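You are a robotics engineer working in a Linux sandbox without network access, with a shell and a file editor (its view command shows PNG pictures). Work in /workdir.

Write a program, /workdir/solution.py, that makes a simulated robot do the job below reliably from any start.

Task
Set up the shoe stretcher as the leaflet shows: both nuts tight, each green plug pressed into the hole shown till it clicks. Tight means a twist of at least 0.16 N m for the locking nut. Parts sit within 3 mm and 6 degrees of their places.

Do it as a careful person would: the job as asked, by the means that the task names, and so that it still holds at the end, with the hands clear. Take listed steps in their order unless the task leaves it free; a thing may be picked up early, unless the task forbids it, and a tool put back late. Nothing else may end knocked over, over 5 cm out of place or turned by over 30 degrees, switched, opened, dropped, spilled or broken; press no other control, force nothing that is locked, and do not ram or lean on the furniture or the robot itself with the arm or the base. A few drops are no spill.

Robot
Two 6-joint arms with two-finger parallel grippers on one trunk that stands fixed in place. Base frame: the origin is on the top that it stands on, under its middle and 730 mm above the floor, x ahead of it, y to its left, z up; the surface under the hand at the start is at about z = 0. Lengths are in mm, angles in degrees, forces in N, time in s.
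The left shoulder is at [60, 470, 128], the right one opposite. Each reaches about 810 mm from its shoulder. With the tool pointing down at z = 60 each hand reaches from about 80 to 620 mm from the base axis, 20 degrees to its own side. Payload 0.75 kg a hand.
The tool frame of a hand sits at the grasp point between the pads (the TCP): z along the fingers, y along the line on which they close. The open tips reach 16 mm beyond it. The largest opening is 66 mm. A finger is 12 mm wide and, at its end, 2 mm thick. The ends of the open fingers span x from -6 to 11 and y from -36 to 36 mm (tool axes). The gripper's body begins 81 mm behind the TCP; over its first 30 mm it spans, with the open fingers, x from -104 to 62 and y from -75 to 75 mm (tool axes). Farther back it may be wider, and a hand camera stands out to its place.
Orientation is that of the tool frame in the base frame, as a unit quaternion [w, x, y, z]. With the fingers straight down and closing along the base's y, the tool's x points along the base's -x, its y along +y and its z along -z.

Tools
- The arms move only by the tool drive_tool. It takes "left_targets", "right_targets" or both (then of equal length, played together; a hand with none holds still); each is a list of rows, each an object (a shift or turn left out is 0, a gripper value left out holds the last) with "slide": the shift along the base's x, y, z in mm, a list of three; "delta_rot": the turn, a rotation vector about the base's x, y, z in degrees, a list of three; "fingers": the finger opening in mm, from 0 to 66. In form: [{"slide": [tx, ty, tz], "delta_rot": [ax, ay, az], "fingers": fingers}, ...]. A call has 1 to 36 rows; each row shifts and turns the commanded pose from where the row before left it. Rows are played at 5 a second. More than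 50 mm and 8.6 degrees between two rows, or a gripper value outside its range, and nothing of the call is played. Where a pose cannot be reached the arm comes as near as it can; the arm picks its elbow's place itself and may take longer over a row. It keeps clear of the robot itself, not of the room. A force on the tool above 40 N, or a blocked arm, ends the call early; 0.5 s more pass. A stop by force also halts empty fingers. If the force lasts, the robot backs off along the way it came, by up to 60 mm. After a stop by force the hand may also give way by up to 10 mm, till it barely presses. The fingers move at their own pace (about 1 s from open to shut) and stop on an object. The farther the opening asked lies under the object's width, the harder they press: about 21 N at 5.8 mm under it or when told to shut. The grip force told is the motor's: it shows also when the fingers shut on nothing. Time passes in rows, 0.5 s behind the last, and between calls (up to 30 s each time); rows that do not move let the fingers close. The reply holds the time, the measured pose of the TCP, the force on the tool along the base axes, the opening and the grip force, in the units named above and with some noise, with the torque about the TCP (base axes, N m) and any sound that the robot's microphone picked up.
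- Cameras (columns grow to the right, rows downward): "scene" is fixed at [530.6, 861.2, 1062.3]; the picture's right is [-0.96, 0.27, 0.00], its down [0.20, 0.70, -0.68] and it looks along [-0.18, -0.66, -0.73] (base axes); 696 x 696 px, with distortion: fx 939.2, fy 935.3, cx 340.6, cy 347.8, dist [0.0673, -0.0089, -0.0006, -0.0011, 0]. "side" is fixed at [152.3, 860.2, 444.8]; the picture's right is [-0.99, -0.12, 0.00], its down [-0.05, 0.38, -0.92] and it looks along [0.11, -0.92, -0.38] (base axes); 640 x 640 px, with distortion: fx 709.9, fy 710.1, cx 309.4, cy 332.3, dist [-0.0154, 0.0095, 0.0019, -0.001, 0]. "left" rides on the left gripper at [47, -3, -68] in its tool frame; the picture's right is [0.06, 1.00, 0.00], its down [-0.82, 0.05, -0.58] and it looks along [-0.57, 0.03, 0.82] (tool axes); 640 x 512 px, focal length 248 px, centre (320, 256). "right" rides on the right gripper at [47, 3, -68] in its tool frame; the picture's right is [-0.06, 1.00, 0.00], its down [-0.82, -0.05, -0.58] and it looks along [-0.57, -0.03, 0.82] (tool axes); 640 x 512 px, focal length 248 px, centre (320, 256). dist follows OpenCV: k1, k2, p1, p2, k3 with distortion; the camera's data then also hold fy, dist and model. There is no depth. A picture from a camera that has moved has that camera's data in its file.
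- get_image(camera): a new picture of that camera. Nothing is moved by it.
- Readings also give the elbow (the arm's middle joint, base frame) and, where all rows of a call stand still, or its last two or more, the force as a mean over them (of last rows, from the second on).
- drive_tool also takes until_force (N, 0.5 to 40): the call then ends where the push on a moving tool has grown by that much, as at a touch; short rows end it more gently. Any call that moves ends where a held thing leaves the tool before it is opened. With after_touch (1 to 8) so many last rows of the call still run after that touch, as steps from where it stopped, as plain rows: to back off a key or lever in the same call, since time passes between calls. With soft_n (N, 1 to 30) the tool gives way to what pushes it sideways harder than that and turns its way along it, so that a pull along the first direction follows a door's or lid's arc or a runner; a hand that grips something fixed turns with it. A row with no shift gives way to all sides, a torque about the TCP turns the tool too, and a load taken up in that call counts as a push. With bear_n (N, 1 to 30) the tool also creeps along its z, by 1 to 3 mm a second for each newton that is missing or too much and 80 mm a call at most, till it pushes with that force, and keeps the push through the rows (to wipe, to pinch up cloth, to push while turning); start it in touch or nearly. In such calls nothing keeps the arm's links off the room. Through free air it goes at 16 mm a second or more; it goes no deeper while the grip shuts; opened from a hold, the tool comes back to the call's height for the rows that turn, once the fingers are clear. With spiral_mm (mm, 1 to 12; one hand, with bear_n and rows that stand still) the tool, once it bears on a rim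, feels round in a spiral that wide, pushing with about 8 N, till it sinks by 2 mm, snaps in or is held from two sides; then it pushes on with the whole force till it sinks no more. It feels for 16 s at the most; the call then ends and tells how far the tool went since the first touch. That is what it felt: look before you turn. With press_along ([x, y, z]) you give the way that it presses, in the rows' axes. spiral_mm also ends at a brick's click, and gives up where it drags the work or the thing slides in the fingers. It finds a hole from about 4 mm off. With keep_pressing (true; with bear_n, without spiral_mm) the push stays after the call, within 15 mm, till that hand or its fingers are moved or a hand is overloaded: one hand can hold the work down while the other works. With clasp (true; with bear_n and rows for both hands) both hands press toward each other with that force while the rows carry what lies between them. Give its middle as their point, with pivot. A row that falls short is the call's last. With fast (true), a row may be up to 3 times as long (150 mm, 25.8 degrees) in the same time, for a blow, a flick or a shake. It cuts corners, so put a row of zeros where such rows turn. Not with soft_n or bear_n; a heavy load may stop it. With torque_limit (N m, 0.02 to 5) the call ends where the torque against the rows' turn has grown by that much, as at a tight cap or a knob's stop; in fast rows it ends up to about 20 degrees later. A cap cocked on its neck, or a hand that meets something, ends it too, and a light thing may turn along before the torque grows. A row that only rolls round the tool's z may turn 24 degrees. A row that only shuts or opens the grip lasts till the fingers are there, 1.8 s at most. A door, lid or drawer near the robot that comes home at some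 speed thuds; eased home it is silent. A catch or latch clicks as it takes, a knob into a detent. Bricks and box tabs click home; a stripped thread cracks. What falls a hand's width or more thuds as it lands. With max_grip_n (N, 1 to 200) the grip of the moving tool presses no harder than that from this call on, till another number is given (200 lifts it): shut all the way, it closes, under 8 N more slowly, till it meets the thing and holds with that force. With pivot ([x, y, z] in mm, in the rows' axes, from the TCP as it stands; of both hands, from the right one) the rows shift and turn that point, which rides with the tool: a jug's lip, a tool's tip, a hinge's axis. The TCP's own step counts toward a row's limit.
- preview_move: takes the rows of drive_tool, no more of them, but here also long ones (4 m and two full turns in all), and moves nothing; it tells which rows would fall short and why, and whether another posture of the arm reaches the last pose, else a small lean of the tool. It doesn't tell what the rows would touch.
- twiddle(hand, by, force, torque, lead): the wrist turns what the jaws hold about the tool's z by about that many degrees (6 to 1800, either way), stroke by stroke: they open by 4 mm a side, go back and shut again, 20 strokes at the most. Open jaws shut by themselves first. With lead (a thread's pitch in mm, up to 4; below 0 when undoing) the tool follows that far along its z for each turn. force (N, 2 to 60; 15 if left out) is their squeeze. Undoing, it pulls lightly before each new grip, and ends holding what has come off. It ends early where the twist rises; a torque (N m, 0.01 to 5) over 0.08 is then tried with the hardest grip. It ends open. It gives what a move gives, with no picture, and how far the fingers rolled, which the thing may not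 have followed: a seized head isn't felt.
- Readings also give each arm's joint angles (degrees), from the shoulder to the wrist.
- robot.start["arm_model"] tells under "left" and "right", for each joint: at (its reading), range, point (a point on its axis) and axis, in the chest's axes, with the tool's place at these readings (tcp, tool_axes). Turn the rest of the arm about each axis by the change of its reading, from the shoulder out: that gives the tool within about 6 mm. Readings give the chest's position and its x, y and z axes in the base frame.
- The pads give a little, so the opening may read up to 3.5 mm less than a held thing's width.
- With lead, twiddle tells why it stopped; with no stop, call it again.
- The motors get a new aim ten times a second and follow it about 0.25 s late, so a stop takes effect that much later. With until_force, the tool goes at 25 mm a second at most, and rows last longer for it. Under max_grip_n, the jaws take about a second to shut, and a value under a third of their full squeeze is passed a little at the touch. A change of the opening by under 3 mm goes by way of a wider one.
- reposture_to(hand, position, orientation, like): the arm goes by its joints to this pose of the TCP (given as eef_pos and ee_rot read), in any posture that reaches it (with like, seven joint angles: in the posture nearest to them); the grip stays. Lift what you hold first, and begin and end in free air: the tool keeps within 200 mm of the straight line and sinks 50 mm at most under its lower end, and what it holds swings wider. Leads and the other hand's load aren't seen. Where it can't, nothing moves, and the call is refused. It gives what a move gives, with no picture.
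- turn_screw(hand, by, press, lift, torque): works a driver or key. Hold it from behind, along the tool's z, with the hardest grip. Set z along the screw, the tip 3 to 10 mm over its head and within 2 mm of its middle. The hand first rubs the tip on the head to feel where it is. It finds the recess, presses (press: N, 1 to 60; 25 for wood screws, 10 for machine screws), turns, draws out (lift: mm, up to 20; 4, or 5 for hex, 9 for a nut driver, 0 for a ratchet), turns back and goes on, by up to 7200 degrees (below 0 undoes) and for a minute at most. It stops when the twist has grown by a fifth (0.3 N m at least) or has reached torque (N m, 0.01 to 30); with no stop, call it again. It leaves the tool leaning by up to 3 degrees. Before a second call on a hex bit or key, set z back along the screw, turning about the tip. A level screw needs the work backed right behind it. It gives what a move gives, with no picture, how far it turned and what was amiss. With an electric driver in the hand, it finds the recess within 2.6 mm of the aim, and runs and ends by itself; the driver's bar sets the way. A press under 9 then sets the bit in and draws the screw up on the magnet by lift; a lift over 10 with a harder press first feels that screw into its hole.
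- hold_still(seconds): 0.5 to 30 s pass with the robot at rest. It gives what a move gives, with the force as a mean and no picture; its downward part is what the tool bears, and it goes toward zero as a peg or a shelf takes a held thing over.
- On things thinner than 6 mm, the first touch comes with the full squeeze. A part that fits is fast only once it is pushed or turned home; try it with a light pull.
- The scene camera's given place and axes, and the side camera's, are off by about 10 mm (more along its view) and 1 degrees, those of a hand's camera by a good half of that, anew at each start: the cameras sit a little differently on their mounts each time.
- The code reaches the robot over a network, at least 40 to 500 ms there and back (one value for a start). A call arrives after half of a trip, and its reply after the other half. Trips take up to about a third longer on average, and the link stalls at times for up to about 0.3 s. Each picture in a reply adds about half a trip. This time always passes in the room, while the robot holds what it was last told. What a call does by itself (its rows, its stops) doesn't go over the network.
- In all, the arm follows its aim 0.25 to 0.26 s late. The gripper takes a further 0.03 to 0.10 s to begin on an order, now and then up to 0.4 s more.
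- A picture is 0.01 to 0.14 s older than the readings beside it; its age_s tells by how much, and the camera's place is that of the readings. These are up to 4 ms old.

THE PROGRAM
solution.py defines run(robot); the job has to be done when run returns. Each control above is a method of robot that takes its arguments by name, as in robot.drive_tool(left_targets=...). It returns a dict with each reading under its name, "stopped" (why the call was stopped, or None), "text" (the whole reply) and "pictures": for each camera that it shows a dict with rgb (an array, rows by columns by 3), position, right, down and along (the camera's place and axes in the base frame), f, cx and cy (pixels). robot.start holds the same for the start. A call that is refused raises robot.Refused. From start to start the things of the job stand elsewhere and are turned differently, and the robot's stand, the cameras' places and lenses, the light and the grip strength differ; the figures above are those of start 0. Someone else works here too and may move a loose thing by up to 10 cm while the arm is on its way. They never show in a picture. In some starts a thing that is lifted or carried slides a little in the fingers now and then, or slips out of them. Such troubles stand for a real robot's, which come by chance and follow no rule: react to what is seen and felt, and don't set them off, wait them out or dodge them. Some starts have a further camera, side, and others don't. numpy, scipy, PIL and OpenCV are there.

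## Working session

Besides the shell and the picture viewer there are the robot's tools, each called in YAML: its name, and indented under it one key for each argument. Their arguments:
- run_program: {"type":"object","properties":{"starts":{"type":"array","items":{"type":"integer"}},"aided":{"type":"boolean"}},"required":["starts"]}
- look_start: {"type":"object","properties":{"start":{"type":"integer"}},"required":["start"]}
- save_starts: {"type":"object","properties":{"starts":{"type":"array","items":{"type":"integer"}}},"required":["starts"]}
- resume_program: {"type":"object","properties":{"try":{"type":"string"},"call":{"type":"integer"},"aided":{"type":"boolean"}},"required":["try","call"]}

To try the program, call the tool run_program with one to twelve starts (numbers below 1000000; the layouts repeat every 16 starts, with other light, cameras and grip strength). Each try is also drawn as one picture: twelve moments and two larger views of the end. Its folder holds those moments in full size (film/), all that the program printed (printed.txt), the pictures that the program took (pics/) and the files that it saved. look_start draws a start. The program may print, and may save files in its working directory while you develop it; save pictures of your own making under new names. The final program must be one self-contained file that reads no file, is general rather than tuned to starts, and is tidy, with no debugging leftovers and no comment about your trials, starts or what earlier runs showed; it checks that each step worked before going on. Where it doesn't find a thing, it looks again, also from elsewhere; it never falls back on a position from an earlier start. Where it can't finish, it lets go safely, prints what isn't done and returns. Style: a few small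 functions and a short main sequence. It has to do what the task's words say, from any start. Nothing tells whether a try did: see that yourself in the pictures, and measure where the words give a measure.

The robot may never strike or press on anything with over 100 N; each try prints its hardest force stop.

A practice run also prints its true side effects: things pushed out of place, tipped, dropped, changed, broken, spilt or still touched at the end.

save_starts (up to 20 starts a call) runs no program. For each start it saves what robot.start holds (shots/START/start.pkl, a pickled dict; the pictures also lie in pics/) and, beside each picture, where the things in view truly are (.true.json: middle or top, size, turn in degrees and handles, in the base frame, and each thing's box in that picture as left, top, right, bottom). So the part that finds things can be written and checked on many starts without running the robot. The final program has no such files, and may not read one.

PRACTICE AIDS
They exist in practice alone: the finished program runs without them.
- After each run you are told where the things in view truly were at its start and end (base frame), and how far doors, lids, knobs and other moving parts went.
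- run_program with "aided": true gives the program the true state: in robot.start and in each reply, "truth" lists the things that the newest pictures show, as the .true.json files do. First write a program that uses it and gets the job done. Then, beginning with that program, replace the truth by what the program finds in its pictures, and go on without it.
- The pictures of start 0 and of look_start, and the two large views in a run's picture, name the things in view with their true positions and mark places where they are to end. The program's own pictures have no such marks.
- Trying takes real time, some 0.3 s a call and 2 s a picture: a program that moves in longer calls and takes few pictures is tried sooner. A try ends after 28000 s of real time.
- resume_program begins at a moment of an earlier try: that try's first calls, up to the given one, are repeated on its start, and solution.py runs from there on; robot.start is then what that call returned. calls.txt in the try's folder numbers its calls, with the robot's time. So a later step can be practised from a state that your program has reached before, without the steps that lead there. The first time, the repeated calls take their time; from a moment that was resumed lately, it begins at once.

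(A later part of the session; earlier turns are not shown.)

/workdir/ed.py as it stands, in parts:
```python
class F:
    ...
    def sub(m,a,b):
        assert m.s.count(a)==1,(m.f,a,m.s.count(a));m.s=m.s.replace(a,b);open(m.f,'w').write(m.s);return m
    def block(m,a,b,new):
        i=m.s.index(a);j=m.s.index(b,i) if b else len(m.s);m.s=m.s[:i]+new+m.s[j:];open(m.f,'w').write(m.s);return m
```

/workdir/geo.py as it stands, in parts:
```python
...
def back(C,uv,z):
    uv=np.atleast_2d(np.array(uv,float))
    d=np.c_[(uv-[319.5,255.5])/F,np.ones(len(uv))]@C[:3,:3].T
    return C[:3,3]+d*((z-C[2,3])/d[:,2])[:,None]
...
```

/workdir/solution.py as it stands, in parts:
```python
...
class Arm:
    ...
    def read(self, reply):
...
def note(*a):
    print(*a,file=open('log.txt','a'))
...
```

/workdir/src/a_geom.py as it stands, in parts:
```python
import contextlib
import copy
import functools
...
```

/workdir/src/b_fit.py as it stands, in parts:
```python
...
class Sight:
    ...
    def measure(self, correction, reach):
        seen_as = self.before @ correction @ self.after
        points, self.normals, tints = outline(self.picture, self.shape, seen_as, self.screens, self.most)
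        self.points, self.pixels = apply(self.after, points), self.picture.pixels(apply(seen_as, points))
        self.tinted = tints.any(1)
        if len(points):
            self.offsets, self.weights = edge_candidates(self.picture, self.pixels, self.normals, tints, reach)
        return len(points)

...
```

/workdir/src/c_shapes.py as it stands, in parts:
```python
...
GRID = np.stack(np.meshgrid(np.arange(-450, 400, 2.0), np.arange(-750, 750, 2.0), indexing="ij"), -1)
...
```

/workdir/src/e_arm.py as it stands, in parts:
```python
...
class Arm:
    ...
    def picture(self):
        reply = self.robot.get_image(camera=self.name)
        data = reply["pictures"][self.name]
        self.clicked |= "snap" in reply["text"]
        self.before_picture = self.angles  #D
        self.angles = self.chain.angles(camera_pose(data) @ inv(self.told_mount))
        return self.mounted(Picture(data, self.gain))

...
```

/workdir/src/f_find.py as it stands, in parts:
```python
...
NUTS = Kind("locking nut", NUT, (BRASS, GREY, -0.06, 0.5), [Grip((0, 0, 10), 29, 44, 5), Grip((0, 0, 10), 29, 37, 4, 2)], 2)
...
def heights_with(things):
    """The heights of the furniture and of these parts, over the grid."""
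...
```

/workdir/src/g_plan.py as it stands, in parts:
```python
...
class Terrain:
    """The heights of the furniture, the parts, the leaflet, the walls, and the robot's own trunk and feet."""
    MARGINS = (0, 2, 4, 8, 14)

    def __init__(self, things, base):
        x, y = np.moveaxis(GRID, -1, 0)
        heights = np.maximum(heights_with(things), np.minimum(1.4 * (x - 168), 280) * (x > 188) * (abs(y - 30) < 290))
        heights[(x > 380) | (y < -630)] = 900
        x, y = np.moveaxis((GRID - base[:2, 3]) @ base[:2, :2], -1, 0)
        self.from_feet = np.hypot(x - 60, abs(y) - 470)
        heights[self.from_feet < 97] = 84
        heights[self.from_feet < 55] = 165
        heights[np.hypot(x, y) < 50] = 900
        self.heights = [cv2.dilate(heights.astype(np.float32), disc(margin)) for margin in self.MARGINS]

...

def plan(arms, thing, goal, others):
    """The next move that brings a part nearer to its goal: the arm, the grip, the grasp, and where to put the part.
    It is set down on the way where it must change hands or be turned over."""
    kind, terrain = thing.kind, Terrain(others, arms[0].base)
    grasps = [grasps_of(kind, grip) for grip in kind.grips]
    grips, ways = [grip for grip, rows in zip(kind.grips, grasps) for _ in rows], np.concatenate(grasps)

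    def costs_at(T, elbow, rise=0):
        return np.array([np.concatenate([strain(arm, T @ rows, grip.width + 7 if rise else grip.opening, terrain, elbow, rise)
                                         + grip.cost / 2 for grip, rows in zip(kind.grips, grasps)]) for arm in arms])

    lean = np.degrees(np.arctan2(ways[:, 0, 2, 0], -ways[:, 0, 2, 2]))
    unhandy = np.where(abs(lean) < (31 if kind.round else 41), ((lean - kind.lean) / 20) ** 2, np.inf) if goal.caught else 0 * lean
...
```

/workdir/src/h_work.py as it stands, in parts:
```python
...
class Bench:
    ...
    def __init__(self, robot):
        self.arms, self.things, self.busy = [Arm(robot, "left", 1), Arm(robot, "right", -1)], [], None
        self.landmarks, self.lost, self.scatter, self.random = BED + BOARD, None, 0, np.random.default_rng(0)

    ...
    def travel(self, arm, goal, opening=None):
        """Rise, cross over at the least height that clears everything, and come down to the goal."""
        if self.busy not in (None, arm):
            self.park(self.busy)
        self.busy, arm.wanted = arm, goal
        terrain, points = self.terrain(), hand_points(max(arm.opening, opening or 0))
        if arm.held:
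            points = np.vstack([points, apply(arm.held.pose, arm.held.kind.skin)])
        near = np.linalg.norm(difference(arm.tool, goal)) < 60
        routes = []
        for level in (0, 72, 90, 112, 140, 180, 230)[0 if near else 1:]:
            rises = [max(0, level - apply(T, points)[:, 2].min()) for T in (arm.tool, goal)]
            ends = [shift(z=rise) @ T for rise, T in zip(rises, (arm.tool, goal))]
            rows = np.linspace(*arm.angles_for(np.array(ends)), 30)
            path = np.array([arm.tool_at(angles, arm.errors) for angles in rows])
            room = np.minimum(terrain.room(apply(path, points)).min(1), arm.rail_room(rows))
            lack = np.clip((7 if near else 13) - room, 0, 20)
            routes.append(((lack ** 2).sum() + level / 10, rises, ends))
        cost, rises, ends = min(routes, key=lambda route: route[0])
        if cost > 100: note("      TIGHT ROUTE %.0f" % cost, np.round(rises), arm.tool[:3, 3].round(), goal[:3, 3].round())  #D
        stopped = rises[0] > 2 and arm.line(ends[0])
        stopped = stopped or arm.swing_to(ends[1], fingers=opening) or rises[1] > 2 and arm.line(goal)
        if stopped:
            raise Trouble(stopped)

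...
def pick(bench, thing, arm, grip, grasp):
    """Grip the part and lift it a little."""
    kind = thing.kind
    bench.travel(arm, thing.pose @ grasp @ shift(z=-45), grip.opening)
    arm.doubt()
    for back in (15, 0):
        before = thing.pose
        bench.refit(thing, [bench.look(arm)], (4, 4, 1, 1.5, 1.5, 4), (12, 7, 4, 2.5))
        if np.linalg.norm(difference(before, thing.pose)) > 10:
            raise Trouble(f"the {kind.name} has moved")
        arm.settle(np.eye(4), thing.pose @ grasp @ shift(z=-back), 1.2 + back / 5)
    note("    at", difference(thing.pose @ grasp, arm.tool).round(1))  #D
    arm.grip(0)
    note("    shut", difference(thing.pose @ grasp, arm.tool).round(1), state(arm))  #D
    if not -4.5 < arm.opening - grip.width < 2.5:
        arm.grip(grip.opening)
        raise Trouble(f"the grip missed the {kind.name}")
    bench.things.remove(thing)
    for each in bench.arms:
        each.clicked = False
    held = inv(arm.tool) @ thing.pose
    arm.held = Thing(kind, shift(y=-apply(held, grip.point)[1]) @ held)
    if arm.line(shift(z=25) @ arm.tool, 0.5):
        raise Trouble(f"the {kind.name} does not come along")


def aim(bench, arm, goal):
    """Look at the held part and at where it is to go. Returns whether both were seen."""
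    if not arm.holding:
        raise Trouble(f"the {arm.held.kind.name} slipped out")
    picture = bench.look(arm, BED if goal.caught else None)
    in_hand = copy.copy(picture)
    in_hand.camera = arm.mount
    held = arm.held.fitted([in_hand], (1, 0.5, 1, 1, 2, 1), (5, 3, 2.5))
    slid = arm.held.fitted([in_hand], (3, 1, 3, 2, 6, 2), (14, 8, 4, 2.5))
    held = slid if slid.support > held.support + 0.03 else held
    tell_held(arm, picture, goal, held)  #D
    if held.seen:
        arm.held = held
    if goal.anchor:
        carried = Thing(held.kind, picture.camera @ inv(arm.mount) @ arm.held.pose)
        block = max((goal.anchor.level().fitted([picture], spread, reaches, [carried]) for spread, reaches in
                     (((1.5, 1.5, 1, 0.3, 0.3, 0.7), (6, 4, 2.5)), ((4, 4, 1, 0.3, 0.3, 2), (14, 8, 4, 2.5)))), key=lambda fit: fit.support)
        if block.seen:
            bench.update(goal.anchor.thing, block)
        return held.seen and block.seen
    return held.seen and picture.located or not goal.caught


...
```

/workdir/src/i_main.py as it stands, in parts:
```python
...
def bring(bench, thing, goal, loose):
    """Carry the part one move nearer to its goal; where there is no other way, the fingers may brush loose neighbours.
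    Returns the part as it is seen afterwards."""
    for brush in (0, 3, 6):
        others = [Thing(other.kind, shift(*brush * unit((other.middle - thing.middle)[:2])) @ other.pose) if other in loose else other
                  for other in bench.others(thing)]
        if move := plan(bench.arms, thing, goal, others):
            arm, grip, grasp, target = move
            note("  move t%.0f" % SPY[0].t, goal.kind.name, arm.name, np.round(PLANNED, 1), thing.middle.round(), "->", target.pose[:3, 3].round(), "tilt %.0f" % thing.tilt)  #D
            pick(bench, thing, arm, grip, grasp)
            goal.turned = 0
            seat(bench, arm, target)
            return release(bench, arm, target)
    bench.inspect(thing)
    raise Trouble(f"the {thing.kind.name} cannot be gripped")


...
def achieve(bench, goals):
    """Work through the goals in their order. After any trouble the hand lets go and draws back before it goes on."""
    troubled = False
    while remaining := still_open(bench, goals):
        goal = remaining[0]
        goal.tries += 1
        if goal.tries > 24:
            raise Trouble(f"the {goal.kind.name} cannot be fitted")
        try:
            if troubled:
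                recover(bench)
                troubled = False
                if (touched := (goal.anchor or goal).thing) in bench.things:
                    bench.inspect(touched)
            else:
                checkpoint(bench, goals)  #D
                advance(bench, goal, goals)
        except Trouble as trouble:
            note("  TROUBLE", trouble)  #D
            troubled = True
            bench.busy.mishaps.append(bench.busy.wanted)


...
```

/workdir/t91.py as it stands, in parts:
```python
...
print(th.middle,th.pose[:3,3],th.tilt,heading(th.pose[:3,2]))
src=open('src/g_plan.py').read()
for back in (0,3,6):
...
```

View /workdir/tmp/a.png

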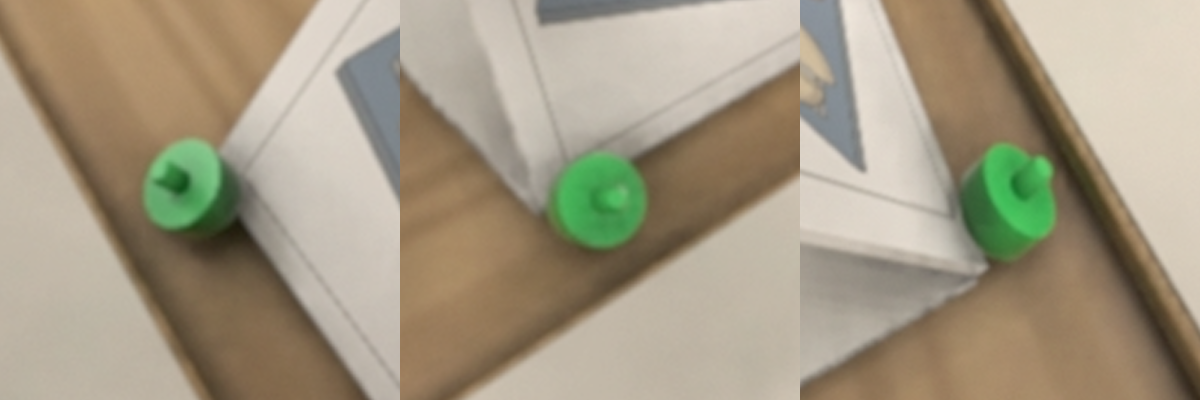

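```bash
cd /workdir && cp -r src src_bak12 && cat > tmp/e1.py <<'EOF'
from ed import F
f=F('src/g_plan.py')
f.sub('''    """The heights of the furniture, the parts, the leaflet, the walls, and the robot's own trunk and feet."""''',
'''    """The heights of the furniture, the parts, the leaflet, the walls, and the robot's own trunk and feet.
    The leaflet counts as standing `brush` mm farther back."""''')
f.sub('''    def __init__(self, things, base):
        x, y = np.moveaxis(GRID, -1, 0)
        heights = np.maximum(heights_with(things), np.minimum(1.4 * (x - 168), 280) * (x > 188) * (abs(y - 30) < 290))
''','''    def __init__(self, things, base, brush=0):
        x, y = np.moveaxis(GRID, -1, 0)
        leaflet_stand = np.minimum(1.4 * (x - brush - 168), 280) * (x - brush > 188) * (abs(y - 30) < 290)
        heights = np.maximum(heights_with(things), leaflet_stand)
''')
f.sub('def plan(arms, thing, goal, others):','def plan(arms, thing, goal, terrain):')
f.sub('    kind, terrain = thing.kind, Terrain(others, arms[0].base)\n','    kind = thing.kind\n')
f=F('src/i_main.py')
f.sub('plan(bench.arms, thing, goal, others)','plan(bench.arms, thing, goal, Terrain(others, bench.arms[0].base, brush))')
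f=F('src/h_work.py')
f.sub('''    if held.seen:
        arm.held = held
''','''    seen = held.seen or held.kind is NUTS and held.support > 0.4
    if seen:
        arm.held = held
''')
f.sub('''        return held.seen and block.seen
    return held.seen and picture.located''','''        return seen and block.seen
    return seen and picture.located''')
EOF
cat ed.py; PYTHONPATH=. python3 tmp/e1.py; diff -r src src_bak12; cat mock.py; cat exp_inject.py
```

```text
class F:
    def __init__(m,f): m.f=f;m.s=open(f).read()
    def sub(m,a,b):
        assert m.s.count(a)==1,(m.f,a,m.s.count(a));m.s=m.s.replace(a,b);open(m.f,'w').write(m.s);return m
    def block(m,a,b,new):
        i=m.s.index(a);j=m.s.index(b,i) if b else len(m.s);m.s=m.s[:i]+new+m.s[j:];open(m.f,'w').write(m.s);return m
diff -r src/g_plan.py src_bak12/g_plan.py
26,27c26
<     """The heights of the furniture, the parts, the leaflet, the walls, and the robot's own trunk and feet.
<     The leaflet counts as standing `brush` mm farther back."""
---
>     """The heights of the furniture, the parts, the leaflet, the walls, and the robot's own trunk and feet."""
30c29
<     def __init__(self, things, base, brush=0):
---
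>     def __init__(self, things, base):
32,33c31
<         leaflet_stand = np.minimum(1.4 * (x - brush - 168), 280) * (x - brush > 188) * (abs(y - 30) < 290)
<         heights = np.maximum(heights_with(things), leaflet_stand)
---
>         heights = np.maximum(heights_with(things), np.minimum(1.4 * (x - 168), 280) * (x > 188) * (abs(y - 30) < 290))
139c137
< def plan(arms, thing, goal, terrain):
---
> def plan(arms, thing, goal, others):
142c140
<     kind = thing.kind
---
>     kind, terrain = thing.kind, Terrain(others, arms[0].base)
diff -r src/h_work.py src_bak12/h_work.py
216,217c216
<     seen = held.seen or held.kind is NUTS and held.support > 0.4
<     if seen:
---
>     if held.seen:
225,226c224,225
<         return seen and block.seen
<     return seen and picture.located or not goal.caught
---
>         return held.seen and block.seen
>     return held.seen and picture.located or not goal.caught
diff -r src/i_main.py src_bak12/i_main.py
24c24
<         if move := plan(bench.arms, thing, goal, Terrain(others, bench.arms[0].base, brush)):
---
>         if move := plan(bench.arms, thing, goal, others):
"""kinematic stub: catches crashes and row limits"""
import pickle,runpy,sys,os,json,glob,numpy as np
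g=runpy.run_path('/workdir/solution.py');globals().update({k:v for k,v in g.items() if not k.startswith('__')})
s=int(sys.argv[1])
class R:
    start=pickle.load(open(f'/workdir/shots/{s%16}/start.pkl','rb'))
    class Refused(Exception): pass
    def __init__(m):
        seen={}
        for f in sorted(glob.glob(f'/workdir/shots/{s%16}/pics/*.true.json')):
            d=json.load(open(f))
            for t in (d if isinstance(d,list) else d['things']): seen[str(t['centre'])]=t
        m.start['truth']=list(seen.values());m.T={};m.t=0;m.o={'left':66,'right':66};m.M={};m.n=0;m.q={}
        for h in m.o:
            q=m.start[h+'_ee_rot'];m.T[h]=pose(Rotation.from_quat([*q[1:],q[0]]).as_matrix(),m.start[h+'_eef_pos']);m.M[h]=inv(m.T[h])@camera_pose(m.start['pictures'][h])
            c=Chain(1 if h=='left' else -1);q=c.angles(m.T[h]);m.T[h]=c.tool(q-droop(q));m.q[h]=q
    def now(m,h):
        c=Chain(1 if h=='left' else -1);q=c.angles(m.T[h]);q=q+droop(q);m.q[h]=np.clip(m.q[h],q-FRICTION*1.1,q+FRICTION*1.1);return c.tool(m.q[h])
    def reply(m):
        r=dict(m.start,stopped=None,text='',time_s=m.t)
        for h in m.T:
            T=m.now(h);q=Rotation.from_matrix(T[:3,:3]).as_quat();r[h+'_eef_pos']=T[:3,3];r[h+'_ee_rot']=[q[3],*q[:3]];r[h+'_opening']=m.o[h]
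        return r
    def drive_tool(m,**k):
        for h in m.T:
            rows=k.get(h+'_targets',[]);assert len(rows)<=36
            for r in rows:
                assert np.linalg.norm(r['slide'])<50 and np.linalg.norm(r['delta_rot'])<8.6,r
                m.T[h]=moved(m.T[h],np.r_[r['slide'],r['delta_rot']]);m.o[h]=r.get('fingers',m.o[h]);m.t+=.2;m.now(h)
        m.t+=.7;return m.reply()
    def hold_still(m,seconds): return m.reply()
    def twiddle(m,**k): return m.reply()
    def get_image(m,camera):
        m.n+=1;C=m.now(camera)@m.M[camera] if camera in m.M else np.eye(4)
        return dict(pictures={camera:dict(rgb=np.zeros((512,640,3),'u1'),f=247.7,cx=320,cy=256,position=C[:3,3],right=C[:3,0],down=C[:3,1],along=C[:3,2])},truth=m.start['truth'])
d=f'/workdir/tmp/mock_start{s}';os.makedirs(d,exist_ok=True);os.chdir(d)
if os.path.exists('log.txt'): os.remove('log.txt')
r=R();g['run'](r);print('time',r.t,'pics',r.n)
CAP=2600
S=int(os.getcwd().split('start')[-1]) if 'start' in os.getcwd() else -1
INJECT={68:([0,1],{'pale heel block':('list',60),'dark heel block':('lean',60)}),
        69:([4,7],{'long pale toe block':('list',60),'short dark toe block':('list',-60)}),
        70:([4,5,10,11],{'plug':('over',0),'plug ':('over',14)}),
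        71:([0,1,2],{'dark heel block':('bed',0),'locking nut':('bed',0)})}
if S in INJECT:
    CAP=1500;keep,todo=INJECT[S];_leaflet=leaflet;_seat=seat
    def leaflet():
        g=_leaflet();return [g[i] for i in keep]
    def seat(bench,arm,goal):
        key=next((k for k in todo if k.strip()==goal.kind.name),None)
        if key and goal.caught:
            how,v=todo.pop(key);note('INJECT',key,how,v)
            if how=='over': bench.travel(arm,shift(v,0,goal.clear+20)@goal.pose@inv(arm.held.pose))
            elif how=='bed': bench.travel(arm,shift(-90,-20,45 if goal.kind.round else 60)@goal.pose@inv(arm.held.pose))
            else:
                arm.line(shift(z=115-arm.tool[2,3])@arm.tool);arm.line(arm.tool@turn(X if how=='list' else Y,v))
            arm.play([arm.aim]*4,66)
            if how in('list','lean'): arm.line(arm.tool@turn(X if how=='list' else Y,-v))
            raise Trouble('injected drop')
        return _seat(bench,arm,goal)
```

```bash
cd /workdir && cat > tmp/e2.py <<'EOF'
from ed import F
f=F('src/a_geom.py')
f.sub('import contextlib\n','''"""Set up the shoe stretcher: heel blocks, locking nuts, toe blocks and plugs, in the leaflet's order.

The hand cameras find the bed and the parts by fitting their shapes to the edges in the pictures. Every picture of the
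bed also corrects the arm's readings, so all the work is done in the bed's frame. Each part is picked up, looked at in
the hand, lowered into its place by sight and feel, made fast, and looked at again. The main sequence is at the end.
"""
import contextlib
''')
f=F('src/h_work.py')
f.sub('''        cost, rises, ends = min(routes, key=lambda route: route[0])
        if cost > 100: note("      TIGHT ROUTE %.0f" % cost,''','''        _, rises, ends = min(routes, key=lambda route: route[0])
        if _ > 100: note("      TIGHT ROUTE %.0f" % _,''')
f=F('src/i_main.py')
f.sub('''    except Trouble as trouble:
        print("Giving up:", trouble)''','''    except Exception as trouble:  # whatever went wrong, the hand must still let go safely
        note(traceback.format_exc())  #D
        print("Giving up:", trouble)''')
EOF
PYTHONPATH=. python3 tmp/e2.py
cat > fin.sh <<'EOF'
cd /workdir; cat src/[a-y]_*.py | grep -v '#D$' > solution.py; python3 lint.py solution.py
EOF
cat > lint.py <<'EOF'
import ast,sys,builtins,runpy,re,collections
s=open(sys.argv[1]).read();t=ast.parse(s);g=runpy.run_path(sys.argv[1])
loads=collections.Counter(n.id for n in ast.walk(t) if isinstance(n,ast.Name) and isinstance(n.ctx,ast.Load))
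attrs=collections.Counter(n.attr for n in ast.walk(t) if isinstance(n,ast.Attribute) and isinstance(n.ctx,ast.Load))
print('unused globals',[k for k in g if not k.startswith('__') and not loads[k]])
print('unused attrs',sorted({n.attr for n in ast.walk(t) if isinstance(n,ast.Attribute) and isinstance(n.ctx,ast.Store) and not attrs[n.attr]}))
print('unused methods',[f.name for c in t.body if isinstance(c,ast.ClassDef) for f in c.body if isinstance(f,ast.FunctionDef) and not attrs[f.name] and f.name!='__init__'])
tops=[f for c in t.body for f in (c.body if isinstance(c,ast.ClassDef) else [c]) if isinstance(f,ast.FunctionDef)]
for f in tops:
    st={n.id for n in ast.walk(f) if isinstance(n,ast.Name) and isinstance(n.ctx,ast.Store)}|{a.arg for a in ast.walk(f) if isinstance(a,ast.arg)}|{n.name for n in ast.walk(f) if isinstance(n,(ast.FunctionDef,ast.ExceptHandler)) and n is not f and n.name}
    ld={n.id for n in ast.walk(f) if isinstance(n,ast.Name) and isinstance(n.ctx,ast.Load)}
    if st-ld-{'_','self'}: print(f.name,'unused',st-ld-{'_','self'})
    if u:=ld-st-set(g)-set(dir(builtins)): print(f.name,'UNDEFINED',u)
    if f.end_lineno-f.lineno>28: print(f.name,'long',f.end_lineno-f.lineno+1)
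L=s.split('\n');print(len(L),'lines; over 120:',sum(len(l)>120 for l in L),'max',max(map(len,L)))
EOF
sh fin.sh; awk 'length>120{print NR": "length}' solution.py | tr '\n' ' '
```

```text
unused globals ['run']
unused attrs ['tinted']
unused methods []
strain long 30
plan long 30
achieve unused {'trouble'}
1557 lines; over 120: 51 max 140
47: 124 172: 123 187: 128 339: 139 358: 130 365: 121 370: 122 374: 122 377: 124 428: 125 451: 122 455: 125 466: 124 512: 127 563: 121 600: 127 601: 122 626: 124 650: 133 726: 129 755: 128 765: 128 768: 126 777: 125 801: 124 802: 131 874: 127 875: 135 903: 122 924: 126 956: 134 965: 128 1031: 130 1040: 127 1046: 121 1058: 126 1062: 131 1066: 139 1085: 134 1184: 131 1201: 129 1221: 134 1222: 126 1291: 140 1301: 125 1348: 121 1363: 122 1394: 129 1415: 122 1470: 134 1505: 125 
```

```bash
cd /workdir && cat > tmp/e3.py <<'EOF'
from ed import F
F('src/b_fit.py').sub('        self.tinted = tints.any(1)\n','')
F('src/i_main.py').sub('''            note("  TROUBLE", trouble)  #D
''','''            note("  TROUBLE", trouble)  #D
            print("Trying again:", trouble)
''')
EOF
PYTHONPATH=. python3 tmp/e3.py; sh fin.sh; cp solution.py tmp/before_wrap.py; for f in src/*.py; do awk -v f=$f 'length>120 && !/#D$/{print f":"NR": "$0}' $f; done
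```

```text
unused globals ['run']
unused attrs []
unused methods []
strain long 30
plan long 30
1557 lines; over 120: 51 max 140
src/a_geom.py:47:     return np.asarray(points, float) @ np.swapaxes(T[..., :3, :3], -1, -2) + (T[:, None, :3, 3] if T.ndim > 2 else T[:3, 3])
src/b_fit.py:89:             cv2.fillConvexPoly(mask, cv2.convexHull(np.clip(self.pixels(points), -9000, 9000).round().astype(np.int32)), 1)
src/b_fit.py:104:     pale = np.clip((yellow - 0.14) / 0.1, 0, 1) * np.interp(red, (-0.12, -0.1, 0.18, 0.23, 0.3, 0.36), (0, 1, 1, 0.25, 0.25, 0))
src/c_shapes.py:40: BOARD += [Mark([(-152, y, z), (152, y, z)], facing * y * Y, BLUE, 89, (0, 0, z)) for y in (406, -406) for z, facing in ((12, -1), (24, 1))]
src/c_shapes.py:59:     points = [(1.8 + scale * x, scale * y, z) for z, scale in ((0, 0.965), (5.6, 1.01), (29, 0.96), (40, 0.805)) for x, y in plan]
src/c_shapes.py:66:     return np.array([(-43, 16 * bulge, 40.6), (-85, 16 * bulge, 33)]) - [(0, 0, 1.3), (0, 0, 3)] * np.array(length < 130)
src/c_shapes.py:71:     ribs = [(0, 31.1, 51.7), (0.12, 33.8, 49), (0.25, 36.2, 44.7), (0.4, 37.7, 41.6), (0.55, 38, 38.7), (0.7, 35.6, 34.3),
src/c_shapes.py:75:     return [Solid(points, tint, 50)] + [Mark(circle(5.7, 0, 12) + hole, Z, DARK, 50) for hole in toe_holes(length, bulge)]
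src/c_shapes.py:78: NUT = [Solid(lathe([(14.7, 4.5), (14.7, 14), (13.5, 16)], 24), PLAIN, 50), Solid(lathe([(8.2, 0), (8.2, 4.5)], 12), YELLOW),
src/d_kin.py:28:         shoulder = np.arctan2(np.hypot(x, y), z) - crook - np.arctan2(FOREARM * np.sin(bend), upper + FOREARM * np.cos(bend))
src/e_arm.py:18:     return np.stack([0 * hand, 1.05 * upper + 0.45 * fore, 0.45 * fore + 0.2 * hand, 0 * hand, 0.15 * hand, 0 * hand], -1)
src/e_arm.py:22:     return pose(Rotation.from_matrix(np.array([data["right"], data["down"], data["along"]]).T).as_matrix(), data["position"])
src/e_arm.py:33:     return CREAM / board if board.max() < BURNT else STEEL / np.median(colours(range(-10, 70, 4), (45, 55, 90, 100), 40), 0)
src/e_arm.py:80:         true = self.chain.angles(inv(self.base @ from_twist(self.errors[:6])) @ tool @ inv(from_twist(self.errors[12:18])), 12)
src/e_arm.py:132:             covariance = covariance - gain @ (expected - np.linalg.inv(np.linalg.inv(expected) + fit.certainty)) @ gain.T
src/e_arm.py:170:             self.read(self.robot.reposture_to(hand=self.name, position=list(tool[:3, 3]), like=list(np.insert(self.aim, 2, 0)),
src/e_arm.py:171:                                               orientation=list(np.roll(Rotation.from_matrix(tool[:3, :3]).as_quat(), 1))))
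src/e_arm.py:196:         path = np.vstack([path[0], *[np.linspace(a, b, int(abs(b - a).max() / 5) + 2)[1:] for a, b in zip(path, path[1:])]])
src/e_arm.py:220:         return self.follow(self.angles_for(np.array([moved(start, step * k / count) for k in range(1, count + 1)])), pace, **options)
src/f_find.py:10:         self.point, self.width, self.opening, self.overlap, self.cost, self.across = point, width, opening, overlap, cost, across
src/f_find.py:39:         self.seen, self.score, self.tilt = support > kind.needed, (support - kind.needed) * edges, angle_between(pose[:3, 2], Z)
src/f_find.py:49:                         [(other.kind.body, inv(picture.camera) @ other.pose) for other in others], 250) for picture in pictures]
src/f_find.py:52:         pixels = [picture.project(apply(found, kind.middle + 0.7 * (kind.body.points - kind.middle))) for picture in pictures]
src/f_find.py:61:         return Thing(self.kind, shift(*self.middle) @ turn(Z, yaw) @ turn(Y, tilt) @ shift(*-self.kind.middle), self.support)
src/f_find.py:85: NUTS = Kind("locking nut", NUT, (BRASS, GREY, -0.06, 0.5), [Grip((0, 0, 10), 29, 44, 5), Grip((0, 0, 10), 29, 37, 4, 2)], 2)
src/f_find.py:86: PLUGS = Kind("plug", PLUG, (GREEN, GREEN, 0.12, 0.72), [Grip((0, 0, 13.5), 20, 35, 3.5), Grip((0, 0, 13.5), 20, 27, 3, 2)], 4, -15)
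src/f_find.py:158:             likely = sorted(guesses(kind, [up], pictures[0], place), key=lambda guess: -guess.support)[:2 if kind.round else 3]
src/f_find.py:159:             fits += [guess.fitted(pictures, (8, 8, 6, 10, 10, 10), (6, 4, 2.5) if kind.round else (10, 6, 4, 2.5)) for guess in likely]
src/f_find.py:190:     for place in patches(kinds[0], pictures, [thing for thing in things if thing not in under], heights_with(under))[:25]:
src/g_plan.py:13: HAND_BODY = np.vstack([plate(-30, 30, 75, -81), plate(-91, -54, 22, -85), plate(-111, -105, 22, -105), plate(30, 62, 10, -62),
src/g_plan.py:45:         room = np.max([np.minimum(points[..., 2] - heights[cells], margin) for heights, margin in zip(self.heights, self.MARGINS)], 0)
src/g_plan.py:54:         free = np.minimum(free, radius + 25) * (abs(GRID[..., 0] + 55) < 185) * (self.heights[0] < 20) - abs(GRID[..., 0]) / 100
src/g_plan.py:120:         self.thing.take(Thing(self.kind, self.pose @ from_twist(twist_of(inv(self.pose) @ self.thing.pose) * [1, 1, 0, 0, 0, 1])))
src/g_plan.py:129:             return np.linalg.norm(off[:2]) < 3 and -10 < off[2] < 9 and angle_between(thing.pose[:3, 2], self.pose[:3, 2]) < 15
src/g_plan.py:135:     ways = [(up, yaw) for up in ups for yaw in range(0, 360, 30 if not kind.round else 360 if abs(up[2]) > 0.99 else 45)]
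src/g_plan.py:147:         return np.array([np.concatenate([strain(arm, T @ rows, grip.width + 7 if rise else grip.opening, terrain, elbow, rise)
src/g_plan.py:151:     unhandy = np.where(abs(lean) < (31 if kind.round else 41), ((lean - kind.lean) / 20) ** 2, np.inf) if goal.caught else 0 * lean
src/g_plan.py:155:         places += rests(kind, terrain, kind.ups[:3 if kind.round else 2 if angle_between(thing.pose[2, :3], goal.pose[2, :3]) > 30 else 1])
src/h_work.py:6:                    [(-200, 220, -110, -12), (-120, 60, -140, -12), (60, 160, -160, -12), (160, 430, -110, -12), (-70, 490, -110, 0)]])
src/h_work.py:110:         rounds = [np.r_[points, points * (1, -1, -1, 1)] + self.scatter * self.random.uniform(-1, 1, (10, 4)) for points in SURVEY]
src/h_work.py:127:                     search(kinds, pictures, self.things, caution, under=[thing for thing in self.things if not thing.kind.round])
src/h_work.py:149:         terrain, ways = self.terrain(thing), np.array(list(itertools.product(range(0, 360, 20), (40, 25), (-10, 0, 10, 20), (0, 70))))
src/h_work.py:150:         tools = np.array([shift(*thing.middle) @ turn(Z, yaw) @ turn(Y, -slant) @ shift(z=160 + thing.kind.size / 4 + farther)
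src/h_work.py:222:                      (((1.5, 1.5, 1, 0.3, 0.3, 0.7), (6, 4, 2.5)), ((4, 4, 1, 0.3, 0.3, 2), (14, 8, 4, 2.5)))), key=lambda fit: fit.support)
src/h_work.py:232:     found = max((Thing(block.kind, shift(z=z) @ block.pose).fitted([picture], (2, 2, 3, 4, 4, 2), (12, 7, 4, 2.5), [carried])
src/h_work.py:282:         costs = strain(arm, places @ inv(arm.held.pose), arm.opening + 12, terrain, 45) + REGRASP * (1 - places[:, 2, 2])
src/h_work.py:297:     return (np.array([shift(*point) @ hand_at(0, 0, 0, yaw, lean) @ shift(*-np.array(tool_point)) for yaw, lean in ways]),
src/h_work.py:330:     arm, costs = least_strain(bench.arms, shift(z=-6) @ tools, NUT_GRIP.opening, bench.terrain(goal.thing), 30, (leans / 3) ** 2)
src/h_work.py:354:             nut = Thing(NUTS, shift(z=-5) @ goal.pose).fitted([bench.look(arm, BED)], (0.5, 0.5, 3, 1, 1, 1), (8, 4, 2.5))
src/i_main.py:22:         others = [Thing(other.kind, shift(*brush * unit((other.middle - thing.middle)[:2])) @ other.pose) if other in loose else other
src/i_main.py:59:     return list(itertools.dropwhile(lambda goal: goal.done and goal.thing in bench.things and goal.holds(goal.thing), goals))
```

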